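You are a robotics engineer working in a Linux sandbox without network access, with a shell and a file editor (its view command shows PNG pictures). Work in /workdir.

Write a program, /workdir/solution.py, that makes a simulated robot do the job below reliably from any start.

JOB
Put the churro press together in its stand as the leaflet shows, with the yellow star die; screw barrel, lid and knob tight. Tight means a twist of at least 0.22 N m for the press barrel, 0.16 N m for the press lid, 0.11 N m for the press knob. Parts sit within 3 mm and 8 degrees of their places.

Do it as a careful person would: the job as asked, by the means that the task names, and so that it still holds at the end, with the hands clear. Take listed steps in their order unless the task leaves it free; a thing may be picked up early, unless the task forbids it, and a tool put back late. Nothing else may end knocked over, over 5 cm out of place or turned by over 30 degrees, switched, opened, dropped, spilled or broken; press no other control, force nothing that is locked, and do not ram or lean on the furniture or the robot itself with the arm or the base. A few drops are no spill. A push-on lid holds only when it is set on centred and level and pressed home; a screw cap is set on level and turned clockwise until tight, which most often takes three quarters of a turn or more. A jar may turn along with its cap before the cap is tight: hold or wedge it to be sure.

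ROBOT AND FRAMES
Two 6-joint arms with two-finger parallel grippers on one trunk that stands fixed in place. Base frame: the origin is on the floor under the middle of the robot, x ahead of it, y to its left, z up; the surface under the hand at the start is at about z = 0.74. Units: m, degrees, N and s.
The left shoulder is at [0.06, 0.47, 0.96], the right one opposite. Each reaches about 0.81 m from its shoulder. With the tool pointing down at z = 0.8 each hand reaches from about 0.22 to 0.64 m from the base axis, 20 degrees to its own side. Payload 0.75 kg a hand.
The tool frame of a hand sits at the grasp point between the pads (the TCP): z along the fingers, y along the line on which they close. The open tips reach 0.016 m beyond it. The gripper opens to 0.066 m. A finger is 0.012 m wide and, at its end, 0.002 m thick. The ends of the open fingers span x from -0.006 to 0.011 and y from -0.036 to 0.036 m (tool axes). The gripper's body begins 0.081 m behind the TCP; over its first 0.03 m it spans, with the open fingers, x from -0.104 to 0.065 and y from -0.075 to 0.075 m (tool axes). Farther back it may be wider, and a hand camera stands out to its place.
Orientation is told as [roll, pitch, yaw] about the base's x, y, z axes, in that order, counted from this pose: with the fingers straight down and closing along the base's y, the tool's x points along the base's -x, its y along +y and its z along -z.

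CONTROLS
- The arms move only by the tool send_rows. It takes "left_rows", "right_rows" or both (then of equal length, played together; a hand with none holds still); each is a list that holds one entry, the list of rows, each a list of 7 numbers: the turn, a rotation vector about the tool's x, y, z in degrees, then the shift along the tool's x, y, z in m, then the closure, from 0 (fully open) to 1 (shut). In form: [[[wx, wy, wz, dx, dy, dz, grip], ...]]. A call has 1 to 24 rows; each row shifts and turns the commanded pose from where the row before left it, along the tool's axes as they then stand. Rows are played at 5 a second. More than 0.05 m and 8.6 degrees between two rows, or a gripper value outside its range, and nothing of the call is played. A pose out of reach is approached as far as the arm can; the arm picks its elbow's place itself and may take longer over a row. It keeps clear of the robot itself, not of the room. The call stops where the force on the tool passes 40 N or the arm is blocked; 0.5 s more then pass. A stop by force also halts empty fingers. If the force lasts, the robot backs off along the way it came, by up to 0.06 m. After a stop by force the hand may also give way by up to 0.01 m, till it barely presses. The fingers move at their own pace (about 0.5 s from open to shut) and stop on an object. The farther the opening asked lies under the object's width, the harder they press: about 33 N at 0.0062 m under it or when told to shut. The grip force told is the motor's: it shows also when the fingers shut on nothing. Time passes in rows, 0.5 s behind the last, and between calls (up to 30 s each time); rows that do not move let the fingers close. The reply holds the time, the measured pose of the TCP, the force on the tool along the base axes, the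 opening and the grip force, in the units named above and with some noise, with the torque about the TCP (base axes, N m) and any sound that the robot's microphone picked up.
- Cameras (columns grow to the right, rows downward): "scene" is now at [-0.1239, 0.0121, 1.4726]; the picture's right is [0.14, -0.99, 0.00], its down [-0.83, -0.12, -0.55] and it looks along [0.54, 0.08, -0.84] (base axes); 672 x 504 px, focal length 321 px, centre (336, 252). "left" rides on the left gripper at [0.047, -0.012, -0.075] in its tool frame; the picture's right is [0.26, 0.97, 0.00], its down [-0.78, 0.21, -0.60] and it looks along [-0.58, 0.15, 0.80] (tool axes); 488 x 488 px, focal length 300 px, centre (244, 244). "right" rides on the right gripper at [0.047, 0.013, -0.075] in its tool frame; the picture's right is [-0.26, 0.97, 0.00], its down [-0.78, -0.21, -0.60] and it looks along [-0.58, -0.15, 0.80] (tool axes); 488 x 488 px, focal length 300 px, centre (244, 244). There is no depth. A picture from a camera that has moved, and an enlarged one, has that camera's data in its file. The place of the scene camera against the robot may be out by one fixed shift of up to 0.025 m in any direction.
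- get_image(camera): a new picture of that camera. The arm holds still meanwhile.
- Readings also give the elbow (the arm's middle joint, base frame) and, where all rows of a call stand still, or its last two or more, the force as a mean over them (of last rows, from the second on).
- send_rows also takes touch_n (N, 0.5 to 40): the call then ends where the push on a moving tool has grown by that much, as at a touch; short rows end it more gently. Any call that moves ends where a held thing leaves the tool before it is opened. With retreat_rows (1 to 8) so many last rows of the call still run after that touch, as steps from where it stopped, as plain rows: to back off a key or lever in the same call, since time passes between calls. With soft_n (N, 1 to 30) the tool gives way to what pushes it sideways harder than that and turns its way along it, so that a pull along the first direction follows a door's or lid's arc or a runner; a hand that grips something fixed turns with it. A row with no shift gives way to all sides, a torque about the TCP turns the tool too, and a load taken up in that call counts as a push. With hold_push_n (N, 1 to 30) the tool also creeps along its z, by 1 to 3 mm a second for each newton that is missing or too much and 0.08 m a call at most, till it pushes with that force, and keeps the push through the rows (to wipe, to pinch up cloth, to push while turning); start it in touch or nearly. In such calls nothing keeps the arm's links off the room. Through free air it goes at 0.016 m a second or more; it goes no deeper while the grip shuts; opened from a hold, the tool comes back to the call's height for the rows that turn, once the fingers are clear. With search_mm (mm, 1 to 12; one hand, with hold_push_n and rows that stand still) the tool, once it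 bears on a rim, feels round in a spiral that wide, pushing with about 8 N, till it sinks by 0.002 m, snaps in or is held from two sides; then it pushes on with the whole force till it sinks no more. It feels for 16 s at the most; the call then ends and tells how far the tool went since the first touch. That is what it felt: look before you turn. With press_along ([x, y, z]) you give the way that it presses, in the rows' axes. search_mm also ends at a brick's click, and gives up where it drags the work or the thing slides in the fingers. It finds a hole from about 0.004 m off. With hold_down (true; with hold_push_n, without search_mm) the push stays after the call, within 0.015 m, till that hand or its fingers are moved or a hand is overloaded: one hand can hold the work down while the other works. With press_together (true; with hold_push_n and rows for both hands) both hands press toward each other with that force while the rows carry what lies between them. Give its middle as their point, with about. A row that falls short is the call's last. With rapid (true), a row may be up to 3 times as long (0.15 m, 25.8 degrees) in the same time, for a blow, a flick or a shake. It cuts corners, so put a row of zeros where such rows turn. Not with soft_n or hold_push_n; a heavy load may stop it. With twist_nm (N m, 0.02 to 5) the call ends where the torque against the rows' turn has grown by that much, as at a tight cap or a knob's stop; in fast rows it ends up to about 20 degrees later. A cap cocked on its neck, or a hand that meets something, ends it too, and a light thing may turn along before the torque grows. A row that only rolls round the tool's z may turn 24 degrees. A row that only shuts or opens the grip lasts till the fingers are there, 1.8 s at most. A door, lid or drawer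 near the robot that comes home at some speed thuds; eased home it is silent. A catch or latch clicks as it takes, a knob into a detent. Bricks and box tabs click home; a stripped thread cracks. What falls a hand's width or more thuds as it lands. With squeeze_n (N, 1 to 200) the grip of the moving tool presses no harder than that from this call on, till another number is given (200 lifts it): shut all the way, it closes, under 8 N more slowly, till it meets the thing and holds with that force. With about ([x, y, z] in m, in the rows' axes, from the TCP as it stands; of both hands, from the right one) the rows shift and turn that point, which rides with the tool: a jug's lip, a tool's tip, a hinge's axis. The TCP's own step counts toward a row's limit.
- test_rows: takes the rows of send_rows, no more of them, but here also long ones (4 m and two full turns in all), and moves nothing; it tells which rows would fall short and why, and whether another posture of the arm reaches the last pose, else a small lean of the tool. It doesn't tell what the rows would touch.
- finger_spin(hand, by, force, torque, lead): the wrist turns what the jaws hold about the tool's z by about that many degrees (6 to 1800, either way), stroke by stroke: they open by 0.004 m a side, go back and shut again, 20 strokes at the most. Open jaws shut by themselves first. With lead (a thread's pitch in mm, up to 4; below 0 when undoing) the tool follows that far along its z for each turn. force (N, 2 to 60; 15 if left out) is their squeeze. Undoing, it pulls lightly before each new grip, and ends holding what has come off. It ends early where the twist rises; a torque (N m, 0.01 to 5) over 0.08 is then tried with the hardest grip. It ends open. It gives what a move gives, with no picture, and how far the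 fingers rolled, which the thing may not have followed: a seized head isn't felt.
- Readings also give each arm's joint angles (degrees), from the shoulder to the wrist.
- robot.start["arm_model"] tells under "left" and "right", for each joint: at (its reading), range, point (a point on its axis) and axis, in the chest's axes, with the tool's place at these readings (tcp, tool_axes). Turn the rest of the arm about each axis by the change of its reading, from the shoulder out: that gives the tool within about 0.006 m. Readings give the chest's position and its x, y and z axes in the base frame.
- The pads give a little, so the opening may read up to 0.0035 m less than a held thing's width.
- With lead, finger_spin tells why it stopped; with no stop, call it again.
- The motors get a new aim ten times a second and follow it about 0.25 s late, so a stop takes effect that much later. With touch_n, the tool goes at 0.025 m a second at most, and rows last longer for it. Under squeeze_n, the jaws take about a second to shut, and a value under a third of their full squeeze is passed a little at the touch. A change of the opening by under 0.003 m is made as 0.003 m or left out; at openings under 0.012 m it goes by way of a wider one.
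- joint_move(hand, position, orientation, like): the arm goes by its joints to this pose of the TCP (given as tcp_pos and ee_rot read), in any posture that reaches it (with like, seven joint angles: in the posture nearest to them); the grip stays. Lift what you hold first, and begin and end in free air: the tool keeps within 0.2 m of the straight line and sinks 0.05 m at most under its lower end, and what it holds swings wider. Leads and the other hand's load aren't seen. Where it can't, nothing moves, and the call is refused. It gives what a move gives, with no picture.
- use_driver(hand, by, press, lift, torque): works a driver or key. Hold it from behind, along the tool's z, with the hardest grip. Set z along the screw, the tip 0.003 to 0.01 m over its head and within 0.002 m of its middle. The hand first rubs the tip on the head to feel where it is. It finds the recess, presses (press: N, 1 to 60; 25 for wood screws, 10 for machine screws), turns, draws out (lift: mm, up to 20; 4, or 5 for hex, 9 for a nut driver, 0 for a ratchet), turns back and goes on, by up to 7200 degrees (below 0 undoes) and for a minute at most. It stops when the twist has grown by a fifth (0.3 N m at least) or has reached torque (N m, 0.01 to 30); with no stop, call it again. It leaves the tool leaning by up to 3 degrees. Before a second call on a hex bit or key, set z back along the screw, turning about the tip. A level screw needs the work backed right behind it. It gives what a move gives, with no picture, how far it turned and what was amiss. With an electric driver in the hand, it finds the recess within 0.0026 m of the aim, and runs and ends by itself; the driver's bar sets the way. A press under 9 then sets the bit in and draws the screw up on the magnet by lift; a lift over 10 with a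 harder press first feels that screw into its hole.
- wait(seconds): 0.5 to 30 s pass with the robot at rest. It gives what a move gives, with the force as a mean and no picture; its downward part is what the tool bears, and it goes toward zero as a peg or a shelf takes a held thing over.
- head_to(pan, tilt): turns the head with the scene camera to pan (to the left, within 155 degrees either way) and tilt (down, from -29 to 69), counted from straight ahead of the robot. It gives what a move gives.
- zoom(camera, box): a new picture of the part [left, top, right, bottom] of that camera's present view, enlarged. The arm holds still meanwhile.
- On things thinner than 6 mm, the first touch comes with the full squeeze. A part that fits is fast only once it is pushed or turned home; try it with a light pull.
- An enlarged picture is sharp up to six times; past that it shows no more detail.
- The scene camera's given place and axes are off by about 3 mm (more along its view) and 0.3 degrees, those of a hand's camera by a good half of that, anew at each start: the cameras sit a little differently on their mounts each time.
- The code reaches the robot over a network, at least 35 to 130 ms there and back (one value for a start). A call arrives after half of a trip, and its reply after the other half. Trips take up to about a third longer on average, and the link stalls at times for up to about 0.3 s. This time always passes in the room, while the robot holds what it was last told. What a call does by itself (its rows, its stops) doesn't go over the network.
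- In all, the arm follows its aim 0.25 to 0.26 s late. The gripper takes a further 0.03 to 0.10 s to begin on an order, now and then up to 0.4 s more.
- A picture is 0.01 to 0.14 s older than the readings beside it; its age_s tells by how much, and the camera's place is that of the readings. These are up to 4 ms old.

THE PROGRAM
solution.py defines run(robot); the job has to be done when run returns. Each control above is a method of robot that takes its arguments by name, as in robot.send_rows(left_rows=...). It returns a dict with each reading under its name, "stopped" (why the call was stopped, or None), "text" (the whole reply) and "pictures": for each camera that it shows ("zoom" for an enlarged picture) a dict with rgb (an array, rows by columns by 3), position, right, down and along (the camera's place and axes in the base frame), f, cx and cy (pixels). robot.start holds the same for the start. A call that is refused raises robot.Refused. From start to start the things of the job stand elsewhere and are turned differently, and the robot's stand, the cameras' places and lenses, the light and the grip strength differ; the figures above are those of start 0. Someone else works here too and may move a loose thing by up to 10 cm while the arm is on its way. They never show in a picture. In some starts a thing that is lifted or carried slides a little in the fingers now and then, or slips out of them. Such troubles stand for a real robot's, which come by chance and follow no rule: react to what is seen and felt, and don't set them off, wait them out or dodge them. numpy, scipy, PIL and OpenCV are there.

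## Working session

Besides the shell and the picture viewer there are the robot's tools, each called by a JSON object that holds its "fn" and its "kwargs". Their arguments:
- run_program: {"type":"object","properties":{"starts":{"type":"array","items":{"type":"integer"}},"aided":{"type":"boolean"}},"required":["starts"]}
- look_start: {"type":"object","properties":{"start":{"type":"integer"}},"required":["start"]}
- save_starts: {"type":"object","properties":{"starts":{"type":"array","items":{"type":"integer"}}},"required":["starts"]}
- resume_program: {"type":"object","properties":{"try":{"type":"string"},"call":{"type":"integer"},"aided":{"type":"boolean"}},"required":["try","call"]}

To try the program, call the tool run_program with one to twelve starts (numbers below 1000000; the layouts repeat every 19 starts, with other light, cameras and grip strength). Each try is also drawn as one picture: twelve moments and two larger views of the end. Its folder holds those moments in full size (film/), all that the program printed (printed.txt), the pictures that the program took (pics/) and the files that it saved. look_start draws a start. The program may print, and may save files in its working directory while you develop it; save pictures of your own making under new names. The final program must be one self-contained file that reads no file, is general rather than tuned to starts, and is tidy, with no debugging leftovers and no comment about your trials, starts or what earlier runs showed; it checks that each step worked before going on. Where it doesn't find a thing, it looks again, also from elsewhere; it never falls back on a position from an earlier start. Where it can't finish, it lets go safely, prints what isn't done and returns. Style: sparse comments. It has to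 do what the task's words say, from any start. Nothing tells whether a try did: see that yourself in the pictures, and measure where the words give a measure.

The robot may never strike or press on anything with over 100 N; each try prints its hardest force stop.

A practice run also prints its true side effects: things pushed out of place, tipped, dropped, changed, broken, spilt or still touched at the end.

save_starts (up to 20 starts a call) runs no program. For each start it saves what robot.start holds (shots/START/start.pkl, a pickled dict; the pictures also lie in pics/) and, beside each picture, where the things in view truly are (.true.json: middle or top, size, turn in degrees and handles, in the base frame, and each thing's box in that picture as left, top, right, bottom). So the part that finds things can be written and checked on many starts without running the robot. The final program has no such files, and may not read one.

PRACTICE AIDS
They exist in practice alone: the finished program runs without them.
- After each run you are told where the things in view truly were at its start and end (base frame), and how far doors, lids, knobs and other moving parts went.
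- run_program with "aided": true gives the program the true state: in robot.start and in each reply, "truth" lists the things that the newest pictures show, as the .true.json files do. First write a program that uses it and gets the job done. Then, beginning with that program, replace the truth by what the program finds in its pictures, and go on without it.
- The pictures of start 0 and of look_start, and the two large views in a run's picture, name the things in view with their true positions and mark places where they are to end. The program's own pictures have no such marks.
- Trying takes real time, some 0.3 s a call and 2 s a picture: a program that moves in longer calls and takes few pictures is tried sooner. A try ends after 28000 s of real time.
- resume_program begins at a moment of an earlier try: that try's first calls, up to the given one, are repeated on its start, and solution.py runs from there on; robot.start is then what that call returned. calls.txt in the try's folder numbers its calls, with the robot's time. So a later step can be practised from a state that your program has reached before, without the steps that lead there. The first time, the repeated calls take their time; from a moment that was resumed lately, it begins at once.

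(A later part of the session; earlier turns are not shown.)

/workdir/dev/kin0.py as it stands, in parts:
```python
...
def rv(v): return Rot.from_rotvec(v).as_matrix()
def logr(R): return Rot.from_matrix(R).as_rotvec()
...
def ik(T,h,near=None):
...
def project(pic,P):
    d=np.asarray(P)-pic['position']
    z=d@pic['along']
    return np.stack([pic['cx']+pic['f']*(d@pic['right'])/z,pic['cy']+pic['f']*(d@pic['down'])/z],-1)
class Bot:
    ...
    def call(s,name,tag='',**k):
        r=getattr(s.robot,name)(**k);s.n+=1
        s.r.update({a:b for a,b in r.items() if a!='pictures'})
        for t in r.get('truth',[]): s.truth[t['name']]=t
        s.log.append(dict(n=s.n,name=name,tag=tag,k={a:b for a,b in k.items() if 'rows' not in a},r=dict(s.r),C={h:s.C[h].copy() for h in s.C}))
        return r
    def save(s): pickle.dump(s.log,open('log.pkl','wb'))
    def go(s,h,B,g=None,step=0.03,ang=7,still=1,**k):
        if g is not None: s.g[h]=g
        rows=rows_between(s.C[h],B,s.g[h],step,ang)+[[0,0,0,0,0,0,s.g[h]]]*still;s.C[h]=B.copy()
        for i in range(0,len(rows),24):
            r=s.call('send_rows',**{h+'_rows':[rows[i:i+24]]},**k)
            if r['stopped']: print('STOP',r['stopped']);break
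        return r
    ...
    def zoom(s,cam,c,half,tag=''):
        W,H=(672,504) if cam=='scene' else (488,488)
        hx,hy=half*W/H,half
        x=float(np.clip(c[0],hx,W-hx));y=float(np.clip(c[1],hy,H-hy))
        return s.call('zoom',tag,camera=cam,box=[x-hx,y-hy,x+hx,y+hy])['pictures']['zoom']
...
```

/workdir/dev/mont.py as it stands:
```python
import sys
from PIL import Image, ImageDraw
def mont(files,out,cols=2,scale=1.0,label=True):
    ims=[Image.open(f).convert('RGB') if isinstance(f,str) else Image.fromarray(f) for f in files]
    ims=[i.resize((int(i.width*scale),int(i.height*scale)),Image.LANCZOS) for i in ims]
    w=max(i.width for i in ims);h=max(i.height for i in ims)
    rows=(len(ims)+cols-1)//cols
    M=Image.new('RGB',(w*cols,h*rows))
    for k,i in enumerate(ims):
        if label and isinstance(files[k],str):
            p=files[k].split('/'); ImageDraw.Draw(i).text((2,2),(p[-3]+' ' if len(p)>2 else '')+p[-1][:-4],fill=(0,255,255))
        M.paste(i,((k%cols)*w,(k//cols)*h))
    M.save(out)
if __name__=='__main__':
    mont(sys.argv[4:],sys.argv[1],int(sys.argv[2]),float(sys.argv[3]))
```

View /workdir/v/a.png

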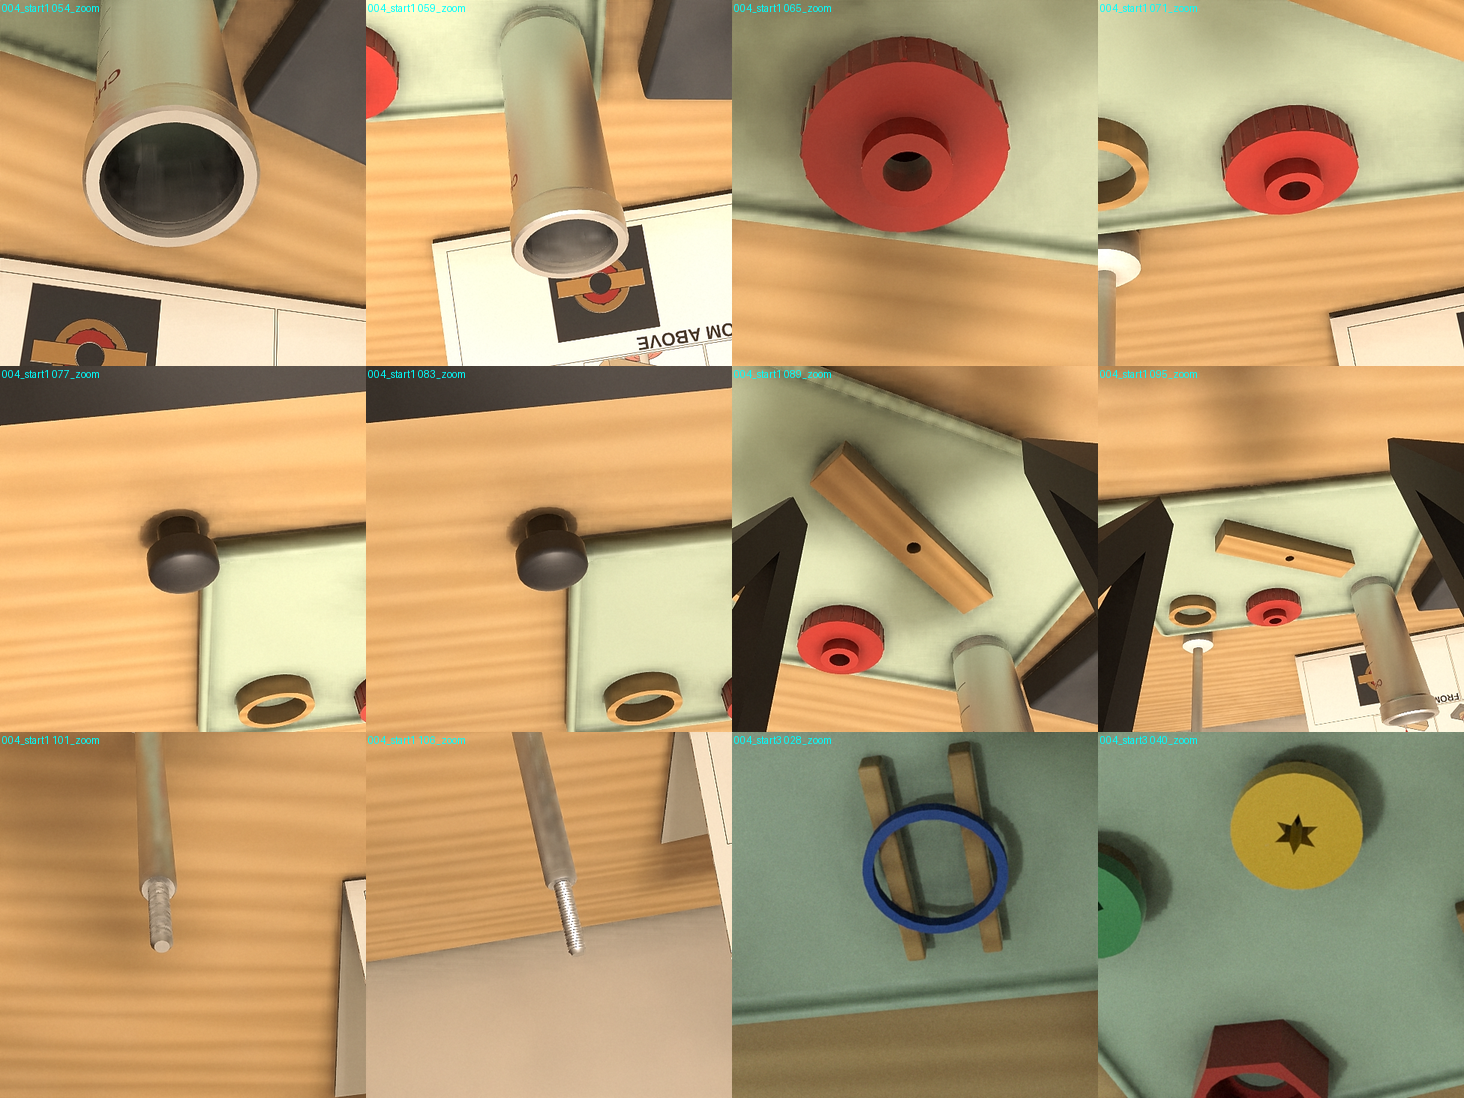

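```bash
cd /workdir; mkdir -p src; cat > src/a_geom.py <<'EOF'
"""Assembles the churro press with two arms, guided by edge models of its parts."""
import cv2
import numpy as np
from scipy import ndimage
from scipy.spatial.transform import Rotation

MM = 1e-3
DEG = np.pi / 180
TABLE = 0.74
UP = np.array([0.0, 0.0, 1.0])
DOWN = np.diag([-1.0, 1.0, -1.0])
SIDE = {'left': 1, 'right': -1}
OTHER = {'left': 'right', 'right': 'left'}


class Trouble(Exception):
    """A step did not work out."""


# ---------------------------------------------------------------- geometry

def rot(v):
    return cv2.Rodrigues(np.asarray(v, float))[0]


def rotvec(R):
    return Rotation.from_matrix(R).as_rotvec()


def rx(a):
    return rot([a, 0, 0])


def ry(a):
    return rot([0, a, 0])


def rz(a):
    return rot([0, 0, a])


def pose(R=np.eye(3), p=(0, 0, 0)):
    T = np.eye(4)
    T[:3, :3], T[:3, 3] = R, p
    return T


def inv(T):
    return pose(T[:3, :3].T, -T[:3, :3].T @ T[:3, 3])


def apply(T, P):
    return np.asarray(P) @ T[:3, :3].T + T[:3, 3]


def shifted(T, d):
    return pose(T[:3, :3], T[:3, 3] + d)


def nudged(T, d):
    """T moved in its own axes by d = (shift, rotation vector)."""
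    return T @ pose(rot(d[3:]), d[:3])


def offset(A, B):
    """The d with nudged(A, d) == B."""
    D = inv(A) @ B
    return np.concatenate([D[:3, 3], rotvec(D[:3, :3])])


def norm(v):
    return np.linalg.norm(v, axis=-1)


def unit(v):
    v = np.asarray(v, float)
    return v / np.maximum(norm(v), 1e-12)[..., None]


def wrap(a, period=2 * np.pi):
    return (a + period / 2) % period - period / 2


def heading(v):
    return np.arctan2(v[1], v[0])


def swing(a, b):
    """The least rotation that takes direction a to b."""
    c = np.cross(a, b)
    axis = unit(c) if norm(c) > 1e-9 else unit(np.cross(a, [0.6, 0.8, 0.0]))
    return rot(axis * np.arctan2(norm(c), np.dot(a, b)))


def lean(T):
    return np.arccos(np.clip(T[2, 2], -1, 1))


def levelled(T):
    return pose(swing(T[:3, 2], UP) @ T[:3, :3], T[:3, 3])


def blend(A, B, t):
    R = A[:3, :3] @ rot(t * rotvec(A[:3, :3].T @ B[:3, :3]))
    return pose(R, A[:3, 3] + t * (B[:3, 3] - A[:3, 3]))


EOF
cat > dev/shapes0.py <<'EOF'
def polygon(sides, flats):
    a = (np.arange(sides) + 0.5) * 2 * np.pi / sides
    return np.stack([np.cos(a), np.sin(a)], 1) * flats / 2 / np.cos(np.pi / sides)

def rectangle(x, y):
    return np.array([[x, y], [-x, y], [-x, -y], [x, -y]]) / 2

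def crossing(section, o, d, grow):
    """Where rays o + t d enter and leave an endless prism (a radius or a convex polygon)."""
    if np.ndim(section) == 0:
        a = np.maximum((d * d).sum(1), 1e-12)
        b = (o * d).sum(1) / a
        disc = b * b - ((o * o).sum(1) - (section + grow) ** 2) / a
        root = np.sqrt(np.maximum(disc, 0))
        return -b - root, -b + root
    side = np.roll(section, -1, 0) - section
    out = unit(side[:, ::-1] * [1, -1])
    rate = d @ out.T + 1e-12
    t = ((out * section).sum(1) + grow - o @ out.T) / rate
    return np.where(rate < 0, t, -9).max(1), np.where(rate > 0, t, 9).min(1)

class Shape:
    """A stack of hollow prisms along z, with the edges that show in pictures. Given in mm."""
    def __init__(self, spacing=1.5):
        self.spacing = spacing; self.solids = []; self.rows=[]; self.count=0
    def solid(self, section, z0, z1, hole=None):
        self.solids.append((np.multiply(section, MM), z0 * MM, z1 * MM, None if hole is None else np.multiply(hole, MM)))
        return self
    def _add(self, P, T, radius=0, n1=0, n2=0):
        z=np.zeros_like(P)
        self.rows.append(np.hstack([P*MM, T+z, n1+z, n2+z, np.full((len(P),1),radius*MM), np.full((len(P),1),self.count)]))
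        self.edges=np.vstack(self.rows); return self
    def rim(self, section, z, radius=0, up=1, n=None):
        self.count+=1
        if np.ndim(section) == 0:
            a = np.linspace(0, 2*np.pi, n or 64, endpoint=False)
            out = np.stack([np.cos(a), np.sin(a), 0*a], 1)
            return self._add(out*(section-radius) + UP*(z-up*radius), np.cross(UP, out), radius, out, UP*up)
        C = np.c_[section, np.full(len(section), z)]
        for A, B in zip(C, np.roll(C, -1, 0)):
            t = np.linspace(0.07, 0.93, n or 12)[:, None]
            out = unit(np.cross(B-A, UP))
            self._add(A + t*(B-A) - radius*(out+UP*up), unit(B-A), radius, out, UP*up)
        return self
    def wall(self, section, z0, z1, n=8):
        self.count+=1
        Z = np.linspace(z0, z1, n+2)[1:-1, None]*UP
        if np.ndim(section) == 0:
            return self._add(Z, UP, section)._add(Z, -UP, section)
        for c in section: self._add(Z + [*c, 0], UP)
        return self
    def hides(self, P, eye, grow=-0.15*MM):
        d = eye - P
        hidden = np.zeros(len(P), bool)
        for section, z0, z1, hole in self.solids:
            a, b = crossing(section, P[:, :2], d[:, :2], grow)
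            t = (np.array([[z0 - grow], [z1 + grow]]) - P[:, 2]) / (d[:, 2] + 1e-12)
            a, b = np.maximum(np.maximum(a, t.min(0)), 0), np.minimum(np.minimum(b, t.max(0)), 1)
            hit = b > a
            if hole is not None:
                c, e = crossing(hole, P[:, :2], d[:, :2], -grow)
                hit &= (c > a) | (e < b)
            hidden |= hit
        return hidden
    def points(self, eye):
        E = self.edges
        P, T, n1, n2, radius = E[:, :3], E[:, 3:6], E[:, 6:9], E[:, 9:12], E[:, 12]
        view = eye - P
        view = view - T*(view*T).sum(1)[:,None]
        n = unit(np.cross(T, view))
        n *= np.where((n*(n1+n2)).sum(1) < 0, -1, 1)[:, None]
        s = np.minimum(radius/np.maximum(norm(view),1e-9),1)[:,None]
        n = n*np.sqrt(1-s*s)+unit(view)*s
        ok = (radius == 0) | (((n*n1).sum(1) >= 0) & ((n*n2).sum(1) >= 0))
        return P + radius[:, None]*n, T, ok
    def outline(self, eye):
        P,T,ok=self.points(eye)
        ok &= ~self.hides(P, eye)
        return P[ok], T[ok], np.flatnonzero(ok)

PAR={
'stand':dict(W=140,hb=24,rb=2.0,R=38,H=51,AF=53,zf=39,rh=15),
'ring':dict(AF=51,H=24,rb=21.5,zf=3,rh=14),
'die':dict(R=20.5,H=18,z0=10,rs=11),
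'seal':dict(R=20.5,ri=17.5,H=4),
'barrel':dict(R=21,Rt=23.5,H=130,zt=117,ri=18,Rc=22),
'piston':dict(R=17,hh=16,rr=5.5,zs=172,rp=3,H=196),
'lid':dict(R=27.5,h=14,Rb=11,H=22,ri=6),
'bar':dict(L=120,W=22,H=16,ri=3.5),
'knob':dict(R=15,H=27,z0=11,a=4,rn=10,b=2),
}
def make(name,p=None):
    p=type('P',(),p or PAR[name]);s=Shape()
    if name=='stand':
        sq=rectangle(p.W,p.W);hx=polygon(6,p.AF)
        s.solid(rectangle(p.W-p.rb*.7,p.W-p.rb*.7),0,p.hb-p.rb*.35).solid(p.R,p.hb-1,p.zf,p.rh).solid(p.R,p.zf-1,p.H,hx)
        s.rim(sq,p.hb,p.rb,n=20).rim(p.R,p.H).rim(p.R,p.hb).wall(p.R,p.hb,p.H).rim(hx,p.H).rim(hx,p.zf).rim(p.rh,p.zf,n=40).rim(p.rh,p.hb,n=40)
    if name=='ring':
        hx=polygon(6,p.AF)
        s.solid(hx,0,p.zf,p.rh).solid(hx,0,p.H,p.rb).rim(hx,p.H).rim(hx,0).wall(hx,0,p.H).rim(p.rb,p.H).rim(p.rh,p.zf,n=40).rim(p.rh,0,n=40).rim(p.rb,p.zf,n=40)
    if name=='die':
        s.solid(p.R,p.z0,p.H).solid(p.rs,0,p.H).rim(p.R,p.H).rim(p.R,p.z0).wall(p.R,p.z0,p.H,3).rim(p.rs,0,n=32).wall(p.rs,0,p.z0,4)
    if name=='seal':
        s.solid(p.R,0,p.H,p.ri).rim(p.R,p.H).rim(p.R,0).rim(p.ri,p.H).rim(p.ri,0)
    if name=='barrel':
        s.solid(p.R,0,p.H,p.ri).solid(p.Rt,p.zt,p.H-1.5,p.ri).rim(p.ri,p.H).rim(p.Rc,p.H).wall(p.Rt,p.zt,p.H-1.5,5).wall(p.R,12,p.zt,30).rim(p.R,0)
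    if name=='piston':
        s.solid(p.R,0,p.hh).solid(p.rr,0,p.zs).solid(p.rp,0,p.H).rim(p.R,p.hh).rim(p.R,0).wall(p.R,0,p.hh).wall(p.rr,p.hh,p.zs,40).rim(p.rr,p.zs,n=24).wall(p.rp,p.zs,p.H).rim(p.rp,p.H,n=16).rim(p.rr,p.hh,n=24)
    if name=='lid':
        s.solid(p.R,0,p.h,p.ri).solid(p.Rb,p.h-1,p.H,p.ri).rim(p.R,p.h).rim(p.R,0).wall(p.R,0,p.h,4).rim(p.Rb,p.H,n=40).rim(p.Rb,p.h,n=40).rim(p.ri,p.H,n=32)
    if name=='bar':
        r=rectangle(p.L,p.W)
        s.solid(r,0,p.H,p.ri).rim(r,p.H,n=20).rim(r,0,n=20).wall(r,0,p.H,4).rim(p.ri,p.H,n=24)
    if name=='knob':
        s.solid(p.R-.35*p.a,p.z0+.35*p.b,p.H-.35*p.a).solid(p.R,p.z0+p.b,p.H-p.a).solid(p.rn,0,p.z0+2).rim(p.R,p.H,p.a).rim(p.R,p.z0,p.b,-1).wall(p.R,p.z0+p.b,p.H-p.a,4).rim(p.rn,0,n=40).wall(p.rn,0,p.z0,5)
    return s
EOF
cat > dev/vis0.py <<'EOF'
class Picture:
    def __init__(self, data):
        self.rgb = np.asarray(data['rgb']); self.f=data['f']; self.c=np.array([data['cx'],data['cy']])-0.5
        self.size=np.array(self.rgb.shape[1::-1])
        U,_,V=np.linalg.svd(np.stack([data['right'],data['down'],data['along']],1))
        self.told=pose(U@V,data['position'])
        self._g=None
    @property
    def grad(self):
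        if self._g is None:
            L=np.sqrt(self.rgb.astype(np.float32)/255+0.02)
            L=cv2.GaussianBlur(L,(0,0),0.9)
            r,g,b=L[...,0],L[...,1],L[...,2]
            F=np.stack([(r+g+b)/3,(r-g)*1.0,((r+g)/2-b)*0.8],-1)
            self._g=np.concatenate([cv2.Sobel(F,-1,1,0)/8,cv2.Sobel(F,-1,0,1)/8],-1)
        return self._g
    def pixels(self,P):
        return self.c+self.f*P[...,:2]/np.maximum(P[...,2:],1e-3)
    def inside(self,uv,m=3):
        return ((uv>m)&(uv<self.size-1-m)).all(-1)
    def across(self,uv,n,s):
        """edge strength across lines at offsets s"""
        X=(uv[:,None]+n[:,None]*s[None,:,None]).astype(np.float32)
        gx=cv2.remap(self.grad[...,:3],X,None,cv2.INTER_CUBIC);gy=cv2.remap(self.grad[...,3:],X,None,cv2.INTER_CUBIC)
        a=norm(gx*n[:,None,:1]+gy*n[:,None,1:]);b=norm(gx*n[:,None,1:]-gy*n[:,None,:1])
        return np.maximum(a-b,0)
    def oriented(self,blur):
        gx,gy=self.grad[...,:3],self.grad[...,3:]
        xx,xy,yy=(gx*gx).sum(-1),(gx*gy).sum(-1),(gy*gy).sum(-1)
        out=[]
        for a in np.arange(12)*np.pi/12:
            c,s=np.cos(a),np.sin(a)
            A=np.maximum(xx*c*c+2*xy*c*s+yy*s*s,0);e=np.maximum(np.sqrt(A)-1.5*np.sqrt(np.maximum(xx+yy-A,0))-0.002,0)
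            e=(e/(e+0.012)).astype(np.float32)
            out.append(cv2.GaussianBlur(cv2.dilate(e,np.ones((blur,blur))),(0,0),blur/2))
        return np.array(out)
def image_edges(pic,T,P,Tn):
    Q=apply(T,P);uv=pic.pixels(Q);t=unit(pic.pixels(Q+1e-4*Tn@T[:3,:3].T)-uv)
    return Q,uv,t[:,::-1]*[1,-1]
def coarse(pic,shape,T,reach,mask=None,top=1):
    P,Tn,_=shape.outline(inv(T)[:3,3]);Q,uv,n=image_edges(pic,T,P,Tn)
    O=np.pad(pic.oriented(5),((0,0),(2*reach,)*2,(2*reach,)*2))
    ok=pic.inside(uv,-reach+1)
    k=np.round(np.arctan2(n[:,1],n[:,0])/np.pi*12).astype(int)%12
    S=np.zeros((2*reach+1,)*2,np.float32)
    for (u,v),b in zip(np.round(uv[ok]).astype(int)+reach,k[ok]): S+=O[b,v:v+2*reach+1,u:u+2*reach+1]
    v,u=np.unravel_index(S.argmax(),S.shape)
    c=Q.mean(0);d=c+np.array([u-reach,v-reach,0])*c[2]/pic.f
    return shifted(T,d-c),S.max()/len(P)
def refine(pic,shape,T,prior,info,hidden=None,ranges=(12,8,6,4,3,2,2)):
    for reach in ranges:
        P,Tn,idx=shape.outline(inv(T)[:3,3]);Q,uv,n=image_edges(pic,T,P,Tn)
        ok=pic.inside(uv)
        if hidden: ok&=~hidden(Q)
        if ok.sum()<12: return None
        P,Q,uv,n,idx=P[ok],Q[ok],uv[ok],n[ok],idx[ok]
        s=np.arange(-reach-0.5,reach+0.6,0.5);E=pic.across(uv,n,s)
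        peak=(E[:,1:-1]>=E[:,:-2])&(E[:,1:-1]>E[:,2:])
        val=peak*E[:,1:-1]/(E[:,1:-1]+0.03)*np.exp(-0.5*(s[1:-1]/(0.7*reach))**2)
        j=val.argmax(1)+1;i=np.arange(len(j));a,b,c=E[i,j-1],E[i,j],E[i,j+1]
        r=s[j]+0.25*np.clip((a-c)/np.minimum(a-2*b+c,-1e-9),-1,1)
        w0=(val.max(1)>0)*b*b/(b*b+0.007**2)
        g=np.c_[n,-(n*Q[:,:2]).sum(1)/Q[:,2]]*(pic.f/Q[:,2:])@T[:3,:3]
        J=np.c_[g,np.cross(P,g)]
        sig=np.hypot(0.35,0.08*MM*pic.f/Q[:,2].mean());scale=min(1,30/len(r))/sig**2
        e0=offset(T,prior);d=np.zeros(6)
        for _ in range(4):
            w=w0/(1+((r-J@d)/(0.3*reach+0.1))**2)**2
            H=(J.T*w)@J*scale
            d=np.linalg.solve(H+info,(J.T*w)@r*scale+info@e0)
        T=nudged(T,d)
    res=r-J@d
    return dict(T=T,H=H,score=float((w0*(abs(res)<1.2)).mean()),n=len(r),uv=uv+n*r[:,None],nrm=n,w=w,w0=w0,idx=idx,res=res)
def draw(pic,shape,T,fit=None,img=None,k=2):
    if img is None: img=cv2.resize(pic.rgb,None,fx=k,fy=k,interpolation=cv2.INTER_CUBIC)
    P,Tn,_=shape.outline(inv(T)[:3,3]);uv=pic.pixels(apply(T,P))
    for p in uv: cv2.circle(img,tuple(np.round(((p+.5)*k-.5)*16).astype(int).tolist()),20,(0,255,255),-1,cv2.LINE_AA,4)
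    return img
EOF
cat > dev/env0.py <<'EOF'
import sys,json,pickle,glob,os
sys.path.insert(0,'/workdir/dev')
from kin0 import read_pose,read_q,fk,ik,frames
from PIL import Image
from mont import mont
for f in ('src/a_geom.py','dev/shapes0.py','dev/vis0.py'): exec(compile(open('/workdir/'+f).read(),f,'exec'))
NAMES={'stand':'press stand','ring':'nozzle ring','die':'star die','seal':'sealing ring','barrel':'press barrel','piston':'press piston','lid':'press lid','bar':'handle bar','knob':'press knob'}
SHORT={v:k for k,v in NAMES.items()}
def load(f):
    d=json.load(open(f[:-4]+'.json'));d['rgb']=np.array(Image.open(f).convert('RGB'));return Picture(d)
def true_pose(t):
    return pose(rz(t['yaw']*DEG),[*t['centre'][:2],t['foot_top_z'][0]])
def run_pics(d):
    L=[e for e in pickle.load(open(d+'/log.pkl','rb')) if e['name'] in('zoom','get_image')]
    F=sorted(glob.glob(d+'/pics/*.png'),key=lambda f:int(os.path.basename(f).split('_')[0]))[3:]
    assert len(L)==len(F),(len(L),len(F))
    return list(zip(L,F))
EOF
cat > dev/t1.py <<'EOF'
from env0 import *
ims=[]
A=run_pics('runs/004_start1');B=run_pics('runs/004_start3')
Z=[x for x in A if x[0]['name']=='zoom'];ZB=[x for x in B if x[0]['name']=='zoom']
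for e,f in [Z[i] for i in (0,1,2,3,8,9,10,12,14,17)]+[ZB[4],ZB[6]]:
    pic=load(f);n=SHORT[e['tag']];sh=make(n)
    t=[t for t in e['r']['truth'] if t['name']==e['tag']]
    if not t: t=[t for t in A[0][0]['r']['truth']+json.load(open('shots/1/pics/000_scene.true.json'))['things'] if t['name']==e['tag']]
    T0=inv(pic.told)@true_pose(t[0])
    T,sc=coarse(pic,sh,T0,110)
    fit=refine(pic,sh,T,T,np.diag(1/np.array([.008]*3+[.05]*3)**2),ranges=(16,12,12,8,8,6,4,3,2,2))
    print(n,sc,fit['score'],offset(T0,fit['T'])/([MM]*3+[DEG]*3))
    ims.append(draw(pic,sh,fit['T'],k=1))
mont(ims,'v/a.png',4,0.9)
EOF
python3 dev/t1.py
```

```text
stand 0.6189562 0.4322355096350853 [ 3.9592  3.1631  1.7601  2.3226 -0.0721  1.25  ]
stand 0.62698966 0.4017223680606331 [10.272   3.7448  2.3234  1.3708 -1.5899  0.3672]
ring 0.68844926 0.7120667714340645 [ 4.0039  1.0736 -1.1174  1.2624 -0.8158  1.2152]
ring 0.771521 0.8087342973143304 [ 6.0718 -9.1297 -0.2365 -0.9003 -0.9117  0.0464]
barrel 0.5006159 0.5638825789917165 [  2.8474 -14.7169  -0.0817  -3.5888  -0.9128   0.    ]
barrel 0.54252756 0.6268243190072321 [10.9119 -8.3046  7.8809 -3.3525 -2.9949 -0.0007]
lid 0.6268411 0.5051945885932594 [-2.7326 -3.9604 -2.3669 -2.6583  1.8264  0.    ]
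knob 0.51453865 0.36259676147521597 [-0.2546 -4.214  11.0215 -4.1546  0.6505  0.0578]
bar 0.49937958 0.9274516088826141 [ 0.0351 -4.9879 -4.859  -2.2251  1.8051  4.3246]
piston 0.124608055 0.697799295755659 [-3.4984  8.7871 -6.6832  4.5914 -0.0489  0.0211]
seal 0.73570555 0.9709715458050859 [ 1.6119  4.6051 -3.0852  2.9174  2.9406 -0.    ]
die 0.6753424 0.9668970981083242 [ 0.8299  7.78   -2.5278  3.0112  2.3765 -0.0001]
```

View /workdir/v/a.png

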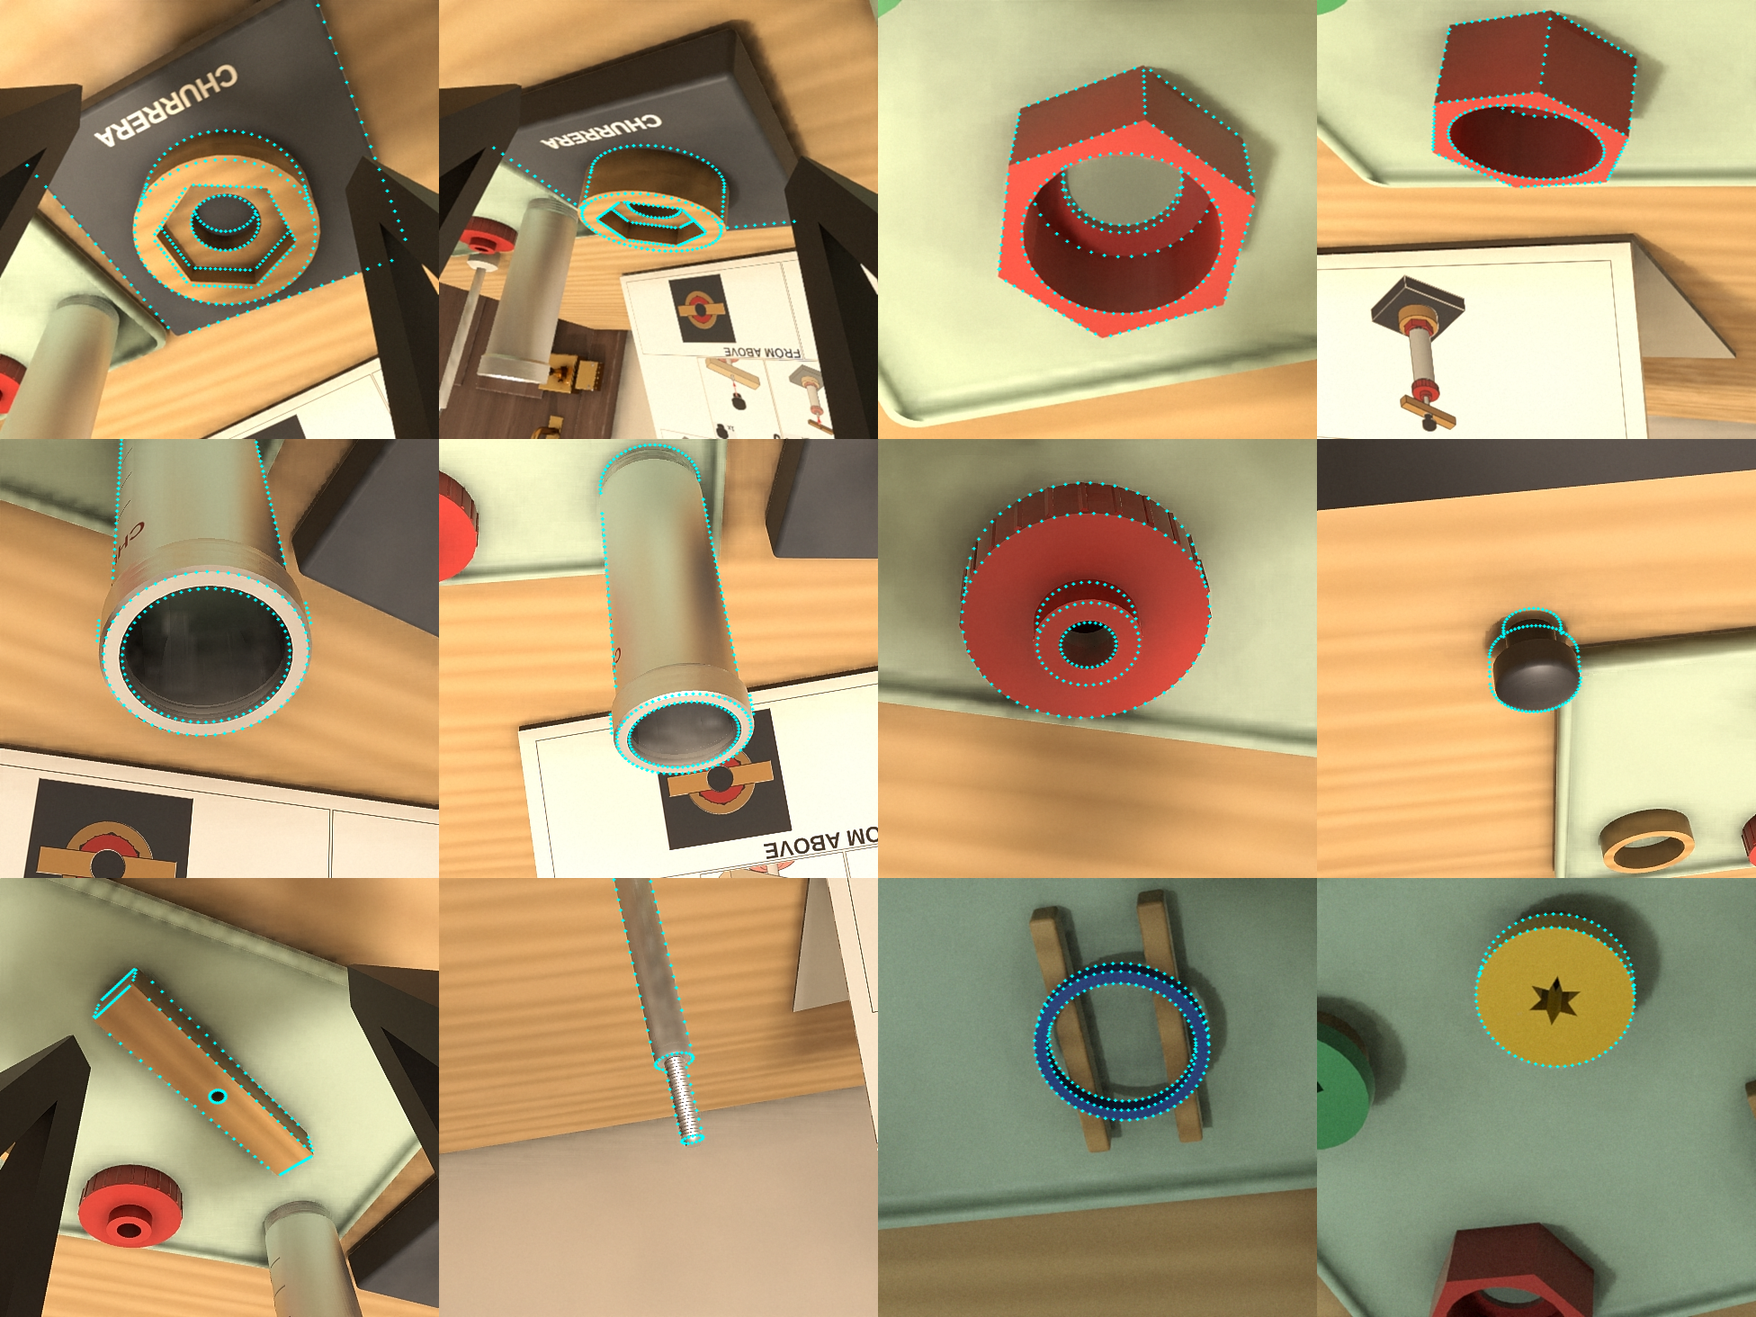

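```bash
cd /workdir; cat >> dev/kin0.py <<'EOF'
GP=np.array([[x,y,z] for x in(-.104,-.05,0,.065) for y in(-.075,-.03,.03,.075) for z in(-.081,-.12)]+[[x,y,z] for x in (-.01,.01) for y in(-.04,.04) for z in(.016,-.02,-.05)]+[[.047,0,-.06]])
def okpose(b,h,T):
    q=ik(T,h)
    if q is None or not(0.3<q[4]<2.0) or abs(q[3])>1.3 or q[2]<0.5 or q[2]>2.75 or q[1]<-0.8 or abs(q[5])>2.9: return False
    P=GP@T[:3,:3].T+T[:3,3]
    if P[:,2].min()<0.79: return False
    if ((P[:,0]<0.17)&(P[:,2]<0.87)).any(): return False
    lx=b.truth['nozzle tray']['centre'][0]+0.17
    if (P[:,0]>lx+(P[:,2]-0.74)*0.3).any(): return False
    for n,r in(('press piston',.05),('press barrel',.07),('press stand',.08)):
        t=b.truth[n]
        if ((np.linalg.norm(P[:,:2]-t['centre'][:2],axis=1)<r)&(P[:,2]<t['foot_top_z'][1]+.025)).any(): return False
    return True
def okpath(b,h,A,B):
    w=logr(A[:3,:3].T@B[:3,:3])
    Ts=[pose(A[:3,:3]@rv(w*t),A[:3,3]+t*(B[:3,3]-A[:3,3])) for t in np.linspace(0.04,1,25)]
    return all(okpose(b,h,T) for T in Ts[::-1]) and np.abs(np.diff([ik(T,h) for T in Ts],axis=0)).max()<0.5
EOF
cat dev/kin0.py > solution.py; cat >> solution.py <<'EOF'
def run(robot):
    b=Bot(robot);t0=time.time();rng=np.random.default_rng(int(b.r['left_tcp_pos'][0]*1e4))
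    for h,s in(('left',1),('right',-1)): b.go(h,pose(DOWN,[0.30,0.42*s,1.06]))
    b.call('head_to',pan=5,tilt=52)
    p=b.pic('scene')
    for n in ['press stand','nozzle ring','sealing ring','star die','press barrel','press lid','press knob','handle bar','press piston']:
        b.zoom('scene',project(p,b.truth[n]['centre']),42,n)
    for h,names in (('left',['nozzle ring','press stand','star die','press stand','sealing ring','nozzle ring']),('right',['press lid','press stand','handle bar','press barrel','press piston','press knob'])):
        s=1 if h=='left' else -1
        for n in names*2:
            for k in range(3):
                t=b.truth[n];P=np.array(t['centre']);rad={'press stand':.08,'handle bar':.07,'press barrel':.07,'press piston':.11}.get(n,.035)
                for it in range(400):
                    d=rng.uniform(0.10+rad,0.32)
                    R=rz(np.arctan2(P[1]-0.47*s,P[0]-0.06))@ry(rng.uniform(-0.7,0.15)*(rng.random()<.6))@rx(rng.normal()*0.3*(rng.random()<.4))@rz(rng.uniform(-2,2))@DOWN
                    B=pose(R,P-R@(np.array([0.047,-0.012*s,-0.075])+np.array([-0.45,0.1*s,0.89])*d))
                    if okpath(b,h,b.C[h],B): break
                else:
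                    print('none',n);U=b.C[h].copy();U[2,3]=1.0
                    if okpath(b,h,b.C[h],U): b.go(h,U)
                    continue
                r=b.go(h,B,step=0.04,ang=8.5,still=2)
                if 'reach' in r['text']: print(r['text'])
                T=b.T(h);c=T[:3,:3].T@(P-T[:3,3])-[0.047,-0.012*s,-0.075]
                z=c@[-0.58,0.15*s,0.8];uv=244+300*np.array([c@[0.26*s,0.97,0],c@[-0.78,0.21*s,-0.6]])/z
                b.zoom(h,uv,300*rad/z+22,n)
        U=b.C[h].copy();U[2,3]=max(U[2,3],0.98);b.go(h,U,still=0)
        b.go(h,pose(DOWN,[0.30,0.42*s,1.06]))
        b.save()
    b.go('right',pose(rz(0.0)@DOWN,[0.30,-0.05,1.0]))
    b.go('left',pose(rz(-1.3)@ry(-0.75)@DOWN,[0.27,0.14,1.0]))
    p=b.pic('scene')
    for g in (0,0.5,1):
        b.go('right',b.C['right'],g=g,still=3);b.pic('right');b.pic('left');b.zoom('scene',project(p,[0.3,-0.05,1.06]),60)
    b.go('right',pose(rz(1.57)@DOWN,[0.30,-0.05,1.0]),g=0.5);b.pic('left');b.zoom('scene',project(p,[0.3,-0.05,1.06]),60)
    b.save();print(time.time()-t0)
EOF
```

```text
(no output)
```

{"fn": "run_program", "kwargs": {"starts": [1,2,4,13,14,18], "aided": true}}

```text
start 1: the program ran to its end; ended at 253 s after 179 calls; force stops 0; side effects: none; picture: runs/005_start1/film.png
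truly, at the start (base frame, m): press stand middle [0.458, 0.028, 0.765], turned -96.0 degrees; nozzle ring middle [0.472, 0.235, 0.758], turned -54.0 degrees; star die middle [0.305, 0.298, 0.749], turned 177.0 degrees; sealing ring middle [0.483, 0.33, 0.756], turned -90.0 degrees; press piston middle [0.557, -0.294, 0.838], turned 165.0 degrees; handle bar middle [0.403, -0.188, 0.754], turned 61.0 degrees; press barrel middle [0.491, -0.102, 0.811], turned 19.0 degrees; press lid middle [0.499, -0.204, 0.757], turned 58.0 degrees; press knob middle [0.33, -0.34, 0.753], turned 135.0 degrees; barrel tray middle [0.438, -0.2, 0.749], turned -90.0 degrees; flat die middle [0.393, 0.2, 0.758], turned -90.0 degrees; nozzle tray middle [0.438, 0.28, 0.749], turned -90.0 degrees; round die middle [0.393, 0.36, 0.758], turned -90.0 degrees
truly, at the end (base frame, m): press stand middle [0.458, 0.028, 0.765], turned -96.0 degrees; nozzle ring middle [0.472, 0.235, 0.758], turned -54.0 degrees; star die middle [0.305, 0.298, 0.749], turned 177.0 degrees; sealing ring middle [0.483, 0.33, 0.756], turned -90.0 degrees; press piston middle [0.557, -0.294, 0.838], turned 165.0 degrees; handle bar middle [0.403, -0.188, 0.754], turned 61.0 degrees; press barrel middle [0.491, -0.102, 0.811], turned 19.0 degrees; press lid middle [0.499, -0.204, 0.757], turned 58.0 degrees; press knob middle [0.33, -0.34, 0.753], turned 135.0 degrees; flat die middle [0.393, 0.2, 0.758], turned -90.0 degrees; barrel tray middle [0.438, -0.2, 0.749], turned -90.0 degrees; nozzle tray middle [0.438, 0.28, 0.749], turned -90.0 degrees; round die middle [0.393, 0.36, 0.758], turned -90.0 degrees
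266.46683382987976

start 2: the program ran to its end; ended at 241 s after 179 calls; force stops 0; side effects: none; picture: runs/005_start2/film.png
truly, at the start (base frame, m): press stand middle [0.484, -0.013, 0.765], turned -95.0 degrees; nozzle ring middle [0.475, 0.133, 0.758], turned 82.0 degrees; star die middle [0.311, 0.27, 0.749], turned 45.0 degrees; sealing ring middle [0.483, 0.28, 0.756], turned -90.0 degrees; press piston middle [0.53, -0.418, 0.838], turned 57.0 degrees; handle bar middle [0.388, -0.21, 0.754], turned -90.0 degrees; press barrel middle [0.445, -0.16, 0.811], turned -32.0 degrees; press lid middle [0.421, -0.437, 0.751], turned 103.0 degrees; press knob middle [0.327, -0.32, 0.753], turned 85.0 degrees; flat die middle [0.393, 0.15, 0.758], turned -90.0 degrees; barrel tray middle [0.438, -0.25, 0.749], turned -90.0 degrees; nozzle tray middle [0.438, 0.23, 0.749], turned -90.0 degrees; round die middle [0.393, 0.31, 0.758], turned -90.0 degrees
truly, at the end (base frame, m): press stand middle [0.484, -0.013, 0.765], turned -95.0 degrees; nozzle ring middle [0.475, 0.133, 0.758], turned 82.0 degrees; star die middle [0.311, 0.27, 0.749], turned 45.0 degrees; sealing ring middle [0.483, 0.28, 0.756], turned -90.0 degrees; press piston middle [0.53, -0.418, 0.838], turned 57.0 degrees; handle bar middle [0.388, -0.21, 0.754], turned -90.0 degrees; press barrel middle [0.445, -0.16, 0.811], turned -32.0 degrees; press lid middle [0.421, -0.437, 0.751], turned 103.0 degrees; press knob middle [0.327, -0.32, 0.753], turned 85.0 degrees; flat die middle [0.393, 0.15, 0.758], turned -90.0 degrees; round die middle [0.393, 0.31, 0.758], turned -90.0 degrees; nozzle tray middle [0.438, 0.23, 0.749], turned -90.0 degrees; barrel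 tray middle [0.438, -0.25, 0.749], turned -90.0 degrees
254.4177107810974

start 4: the program ran to its end; ended at 254 s after 179 calls; force stops 0; side effects: none; picture: runs/005_start4/film.png
truly, at the start (base frame, m): press stand middle [0.377, 0.08, 0.765], turned -173.0 degrees; nozzle ring middle [0.503, 0.302, 0.758], turned 176.0 degrees; star die middle [0.31, 0.349, 0.749], turned 72.0 degrees; sealing ring middle [0.483, 0.38, 0.756], turned -90.0 degrees; press piston middle [0.52, -0.327, 0.838], turned 138.0 degrees; handle bar middle [0.383, -0.084, 0.754], turned 107.0 degrees; press barrel middle [0.491, -0.061, 0.811], turned -90.0 degrees; press lid middle [0.487, -0.146, 0.757], turned -90.0 degrees; press knob middle [0.347, -0.331, 0.753], turned 36.0 degrees; barrel tray middle [0.442, -0.146, 0.749], turned -90.0 degrees; flat die middle [0.393, 0.25, 0.758], turned -90.0 degrees; nozzle tray middle [0.438, 0.33, 0.749], turned -90.0 degrees
truly, at the end (base frame, m): press stand middle [0.377, 0.08, 0.765], turned -173.0 degrees; nozzle ring middle [0.503, 0.302, 0.758], turned 176.0 degrees; star die middle [0.31, 0.349, 0.749], turned 72.0 degrees; sealing ring middle [0.483, 0.38, 0.756], turned -90.0 degrees; press piston middle [0.52, -0.327, 0.838], turned 138.0 degrees; handle bar middle [0.383, -0.084, 0.754], turned 107.0 degrees; press barrel middle [0.491, -0.061, 0.811], turned -90.0 degrees; press lid middle [0.487, -0.146, 0.757], turned -90.0 degrees; press knob middle [0.347, -0.331, 0.753], turned 36.0 degrees; flat die middle [0.393, 0.25, 0.758], turned -90.0 degrees; barrel tray middle [0.442, -0.146, 0.749], turned -90.0 degrees; nozzle tray middle [0.438, 0.33, 0.749], turned -90.0 degrees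; round die middle [0.393, 0.41, 0.758], turned -90.0 degrees
269.38996624946594

start 13: the program ran to its end; ended at 257 s after 178 calls; force stops 0; side effects: none; picture: runs/005_start13/film.png
truly, at the start (base frame, m): press stand middle [0.481, 0.143, 0.765], turned 177.0 degrees; nozzle ring middle [0.454, 0.318, 0.758], turned 14.0 degrees; star die middle [0.259, 0.412, 0.749], turned -107.0 degrees; sealing ring middle [0.433, 0.43, 0.756], turned -90.0 degrees; press piston middle [0.321, -0.193, 0.844], turned 56.0 degrees; handle bar middle [0.341, -0.07, 0.754], turned -90.0 degrees; press barrel middle [0.443, -0.051, 0.811], turned -90.0 degrees; press lid middle [0.401, -0.176, 0.757], turned 103.0 degrees; press knob middle [0.256, -0.174, 0.753], turned -53.0 degrees; flat die middle [0.343, 0.3, 0.758], turned -90.0 degrees; barrel tray middle [0.393, -0.136, 0.749], turned -90.0 degrees; nozzle tray middle [0.388, 0.38, 0.749], turned -90.0 degrees; round die middle [0.343, 0.46, 0.758], turned -90.0 degrees; churro press leaflet middle [0.682, 0.106, 0.873], turned -87.0 degrees
truly, at the end (base frame, m): press stand middle [0.481, 0.143, 0.765], turned 177.0 degrees; nozzle ring middle [0.454, 0.318, 0.758], turned 14.0 degrees; star die middle [0.259, 0.412, 0.749], turned -107.0 degrees; sealing ring middle [0.433, 0.43, 0.756], turned -90.0 degrees; press piston middle [0.321, -0.193, 0.844], turned 56.0 degrees; handle bar middle [0.341, -0.07, 0.754], turned -90.0 degrees; press barrel middle [0.443, -0.051, 0.811], turned -90.0 degrees; press lid middle [0.401, -0.176, 0.757], turned 103.0 degrees; press knob middle [0.256, -0.174, 0.753], turned -53.0 degrees; barrel tray middle [0.393, -0.136, 0.749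], turned -90.0 degrees; flat die middle [0.343, 0.3, 0.758], turned -90.0 degrees; nozzle tray middle [0.388, 0.38, 0.749], turned -90.0 degrees; round die middle [0.343, 0.46, 0.758], turned -90.0 degrees; churro press leaflet middle [0.682, 0.106, 0.873], turned -87.0 degrees
none press stand
270.26760363578796

start 14: the program ran to its end; ended at 238 s after 178 calls; force stops 0; side effects: none; picture: runs/005_start14/film.png
truly, at the start (base frame, m): press stand middle [0.474, -0.012, 0.765], turned 92.0 degrees; nozzle ring middle [0.426, 0.169, 0.758], turned -91.0 degrees; star die middle [0.404, 0.343, 0.755], turned -2.0 degrees; sealing ring middle [0.428, 0.279, 0.756], turned -91.0 degrees; press piston middle [0.269, -0.294, 0.838], turned 43.0 degrees; handle bar middle [0.338, -0.21, 0.754], turned -90.0 degrees; press barrel middle [0.443, -0.181, 0.811], turned 83.0 degrees; press lid middle [0.454, -0.273, 0.757], turned -171.0 degrees; press knob middle [0.359, -0.416, 0.753], turned 118.0 degrees; flat die middle [0.336, 0.15, 0.758], turned -91.0 degrees; barrel tray middle [0.388, -0.25, 0.749], turned -90.0 degrees; nozzle tray middle [0.382, 0.229, 0.749], turned -91.0 degrees; round die middle [0.338, 0.31, 0.758], turned -91.0 degrees
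truly, at the end (base frame, m): press stand middle [0.474, -0.012, 0.765], turned 92.0 degrees; nozzle ring middle [0.426, 0.169, 0.758], turned -91.0 degrees; star die middle [0.404, 0.343, 0.755], turned -2.0 degrees; sealing ring middle [0.428, 0.279, 0.756], turned -91.0 degrees; press piston middle [0.269, -0.294, 0.838], turned 43.0 degrees; handle bar middle [0.338, -0.21, 0.754], turned -90.0 degrees; press barrel middle [0.443, -0.181, 0.811], turned 83.0 degrees; press lid middle [0.454, -0.273, 0.757], turned -171.0 degrees; press knob middle [0.359, -0.416, 0.753], turned 118.0 degrees; flat die middle [0.336, 0.15, 0.758], turned -91.0 degrees; nozzle tray middle [0.382, 0.229, 0.749], turned -91.0 degrees; round die middle [0.338, 0.31, 0.758], turned -91.0 degrees; barrel tray middle [0.388, -0.25, 0.749], turned -90.0 degrees; churro press leaflet middle [0.683, -0.021, 0.873], turned -88.0 degrees
none press stand
255.84535217285156

start 18: the program ran to its end; ended at 249 s after 179 calls; force stops 0; side effects: none; picture: runs/005_start18/film.png
truly, at the start (base frame, m): press stand middle [0.367, 0.139, 0.765], turned -20.0 degrees; nozzle ring middle [0.419, 0.36, 0.758], turned -162.0 degrees; star die middle [0.343, 0.38, 0.758], turned -90.0 degrees; sealing ring middle [0.433, 0.43, 0.756], turned -90.0 degrees; press piston middle [0.507, -0.199, 0.838], turned -159.0 degrees; handle bar middle [0.338, -0.06, 0.754], turned -90.0 degrees; press barrel middle [0.431, 0.002, 0.811], turned -146.0 degrees; press lid middle [0.466, -0.284, 0.751], turned 160.0 degrees; press knob middle [0.305, -0.174, 0.759], turned -26.0 degrees; barrel tray middle [0.388, -0.1, 0.749], turned -90.0 degrees; flat die middle [0.343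, 0.3, 0.758], turned -90.0 degrees; nozzle tray middle [0.388, 0.38, 0.749], turned -90.0 degrees; round die middle [0.343, 0.46, 0.758], turned -90.0 degrees; churro press leaflet middle [0.687, 0.09, 0.873], turned -100.0 degrees
truly, at the end (base frame, m): press stand middle [0.367, 0.139, 0.765], turned -20.0 degrees; nozzle ring middle [0.395, 0.318, 0.758], turned -162.0 degrees; star die middle [0.343, 0.38, 0.758], turned -90.0 degrees; sealing ring middle [0.433, 0.43, 0.756], turned -90.0 degrees; press piston middle [0.507, -0.199, 0.838], turned -159.0 degrees; handle bar middle [0.338, -0.06, 0.754], turned -90.0 degrees; press barrel middle [0.431, 0.002, 0.811], turned -146.0 degrees; press lid middle [0.466, -0.284, 0.751], turned 160.0 degrees; press knob middle [0.305, -0.174, 0.759], turned -26.0 degrees; barrel tray middle [0.388, -0.1, 0.749], turned -90.0 degrees; flat die middle [0.343, 0.3, 0.758], turned -90.0 degrees; nozzle tray middle [0.388, 0.38, 0.749], turned -90.0 degrees; round die middle [0.343, 0.46, 0.758], turned -90.0 degrees; churro press leaflet middle [0.687, 0.09, 0.873], turned -100.0 degrees
265.7094416618347
```

```bash
cd /workdir; ls -l --time-style=full-iso runs/005_start*/{solution.py,printed.txt} | cut -c35-; python3 dev/mont.py v/a.png 3 0.8 $(ls runs/005_start1/pics/*.png | tail -n 11 | sed -n '1,4p;7,11p')
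```

```text
-01-03 05:08:21.786929682 +0000 runs/005_start1/printed.txt
-01-03 05:03:54.750678389 +0000 runs/005_start1/solution.py
-01-03 05:08:12.444159126 +0000 runs/005_start13/printed.txt
-01-03 05:03:41.505769296 +0000 runs/005_start13/solution.py
-01-03 05:08:11.402929244 +0000 runs/005_start14/printed.txt
-01-03 05:03:54.981518074 +0000 runs/005_start14/solution.py
-01-03 05:08:08.042929103 +0000 runs/005_start18/printed.txt
-01-03 05:03:41.711152903 +0000 runs/005_start18/solution.py
-01-03 05:07:56.918928633 +0000 runs/005_start2/printed.txt
-01-03 05:03:41.894917877 +0000 runs/005_start2/solution.py
-01-03 05:08:11.400125479 +0000 runs/005_start4/printed.txt
-01-03 05:03:41.298901828 +0000 runs/005_start4/solution.py
```

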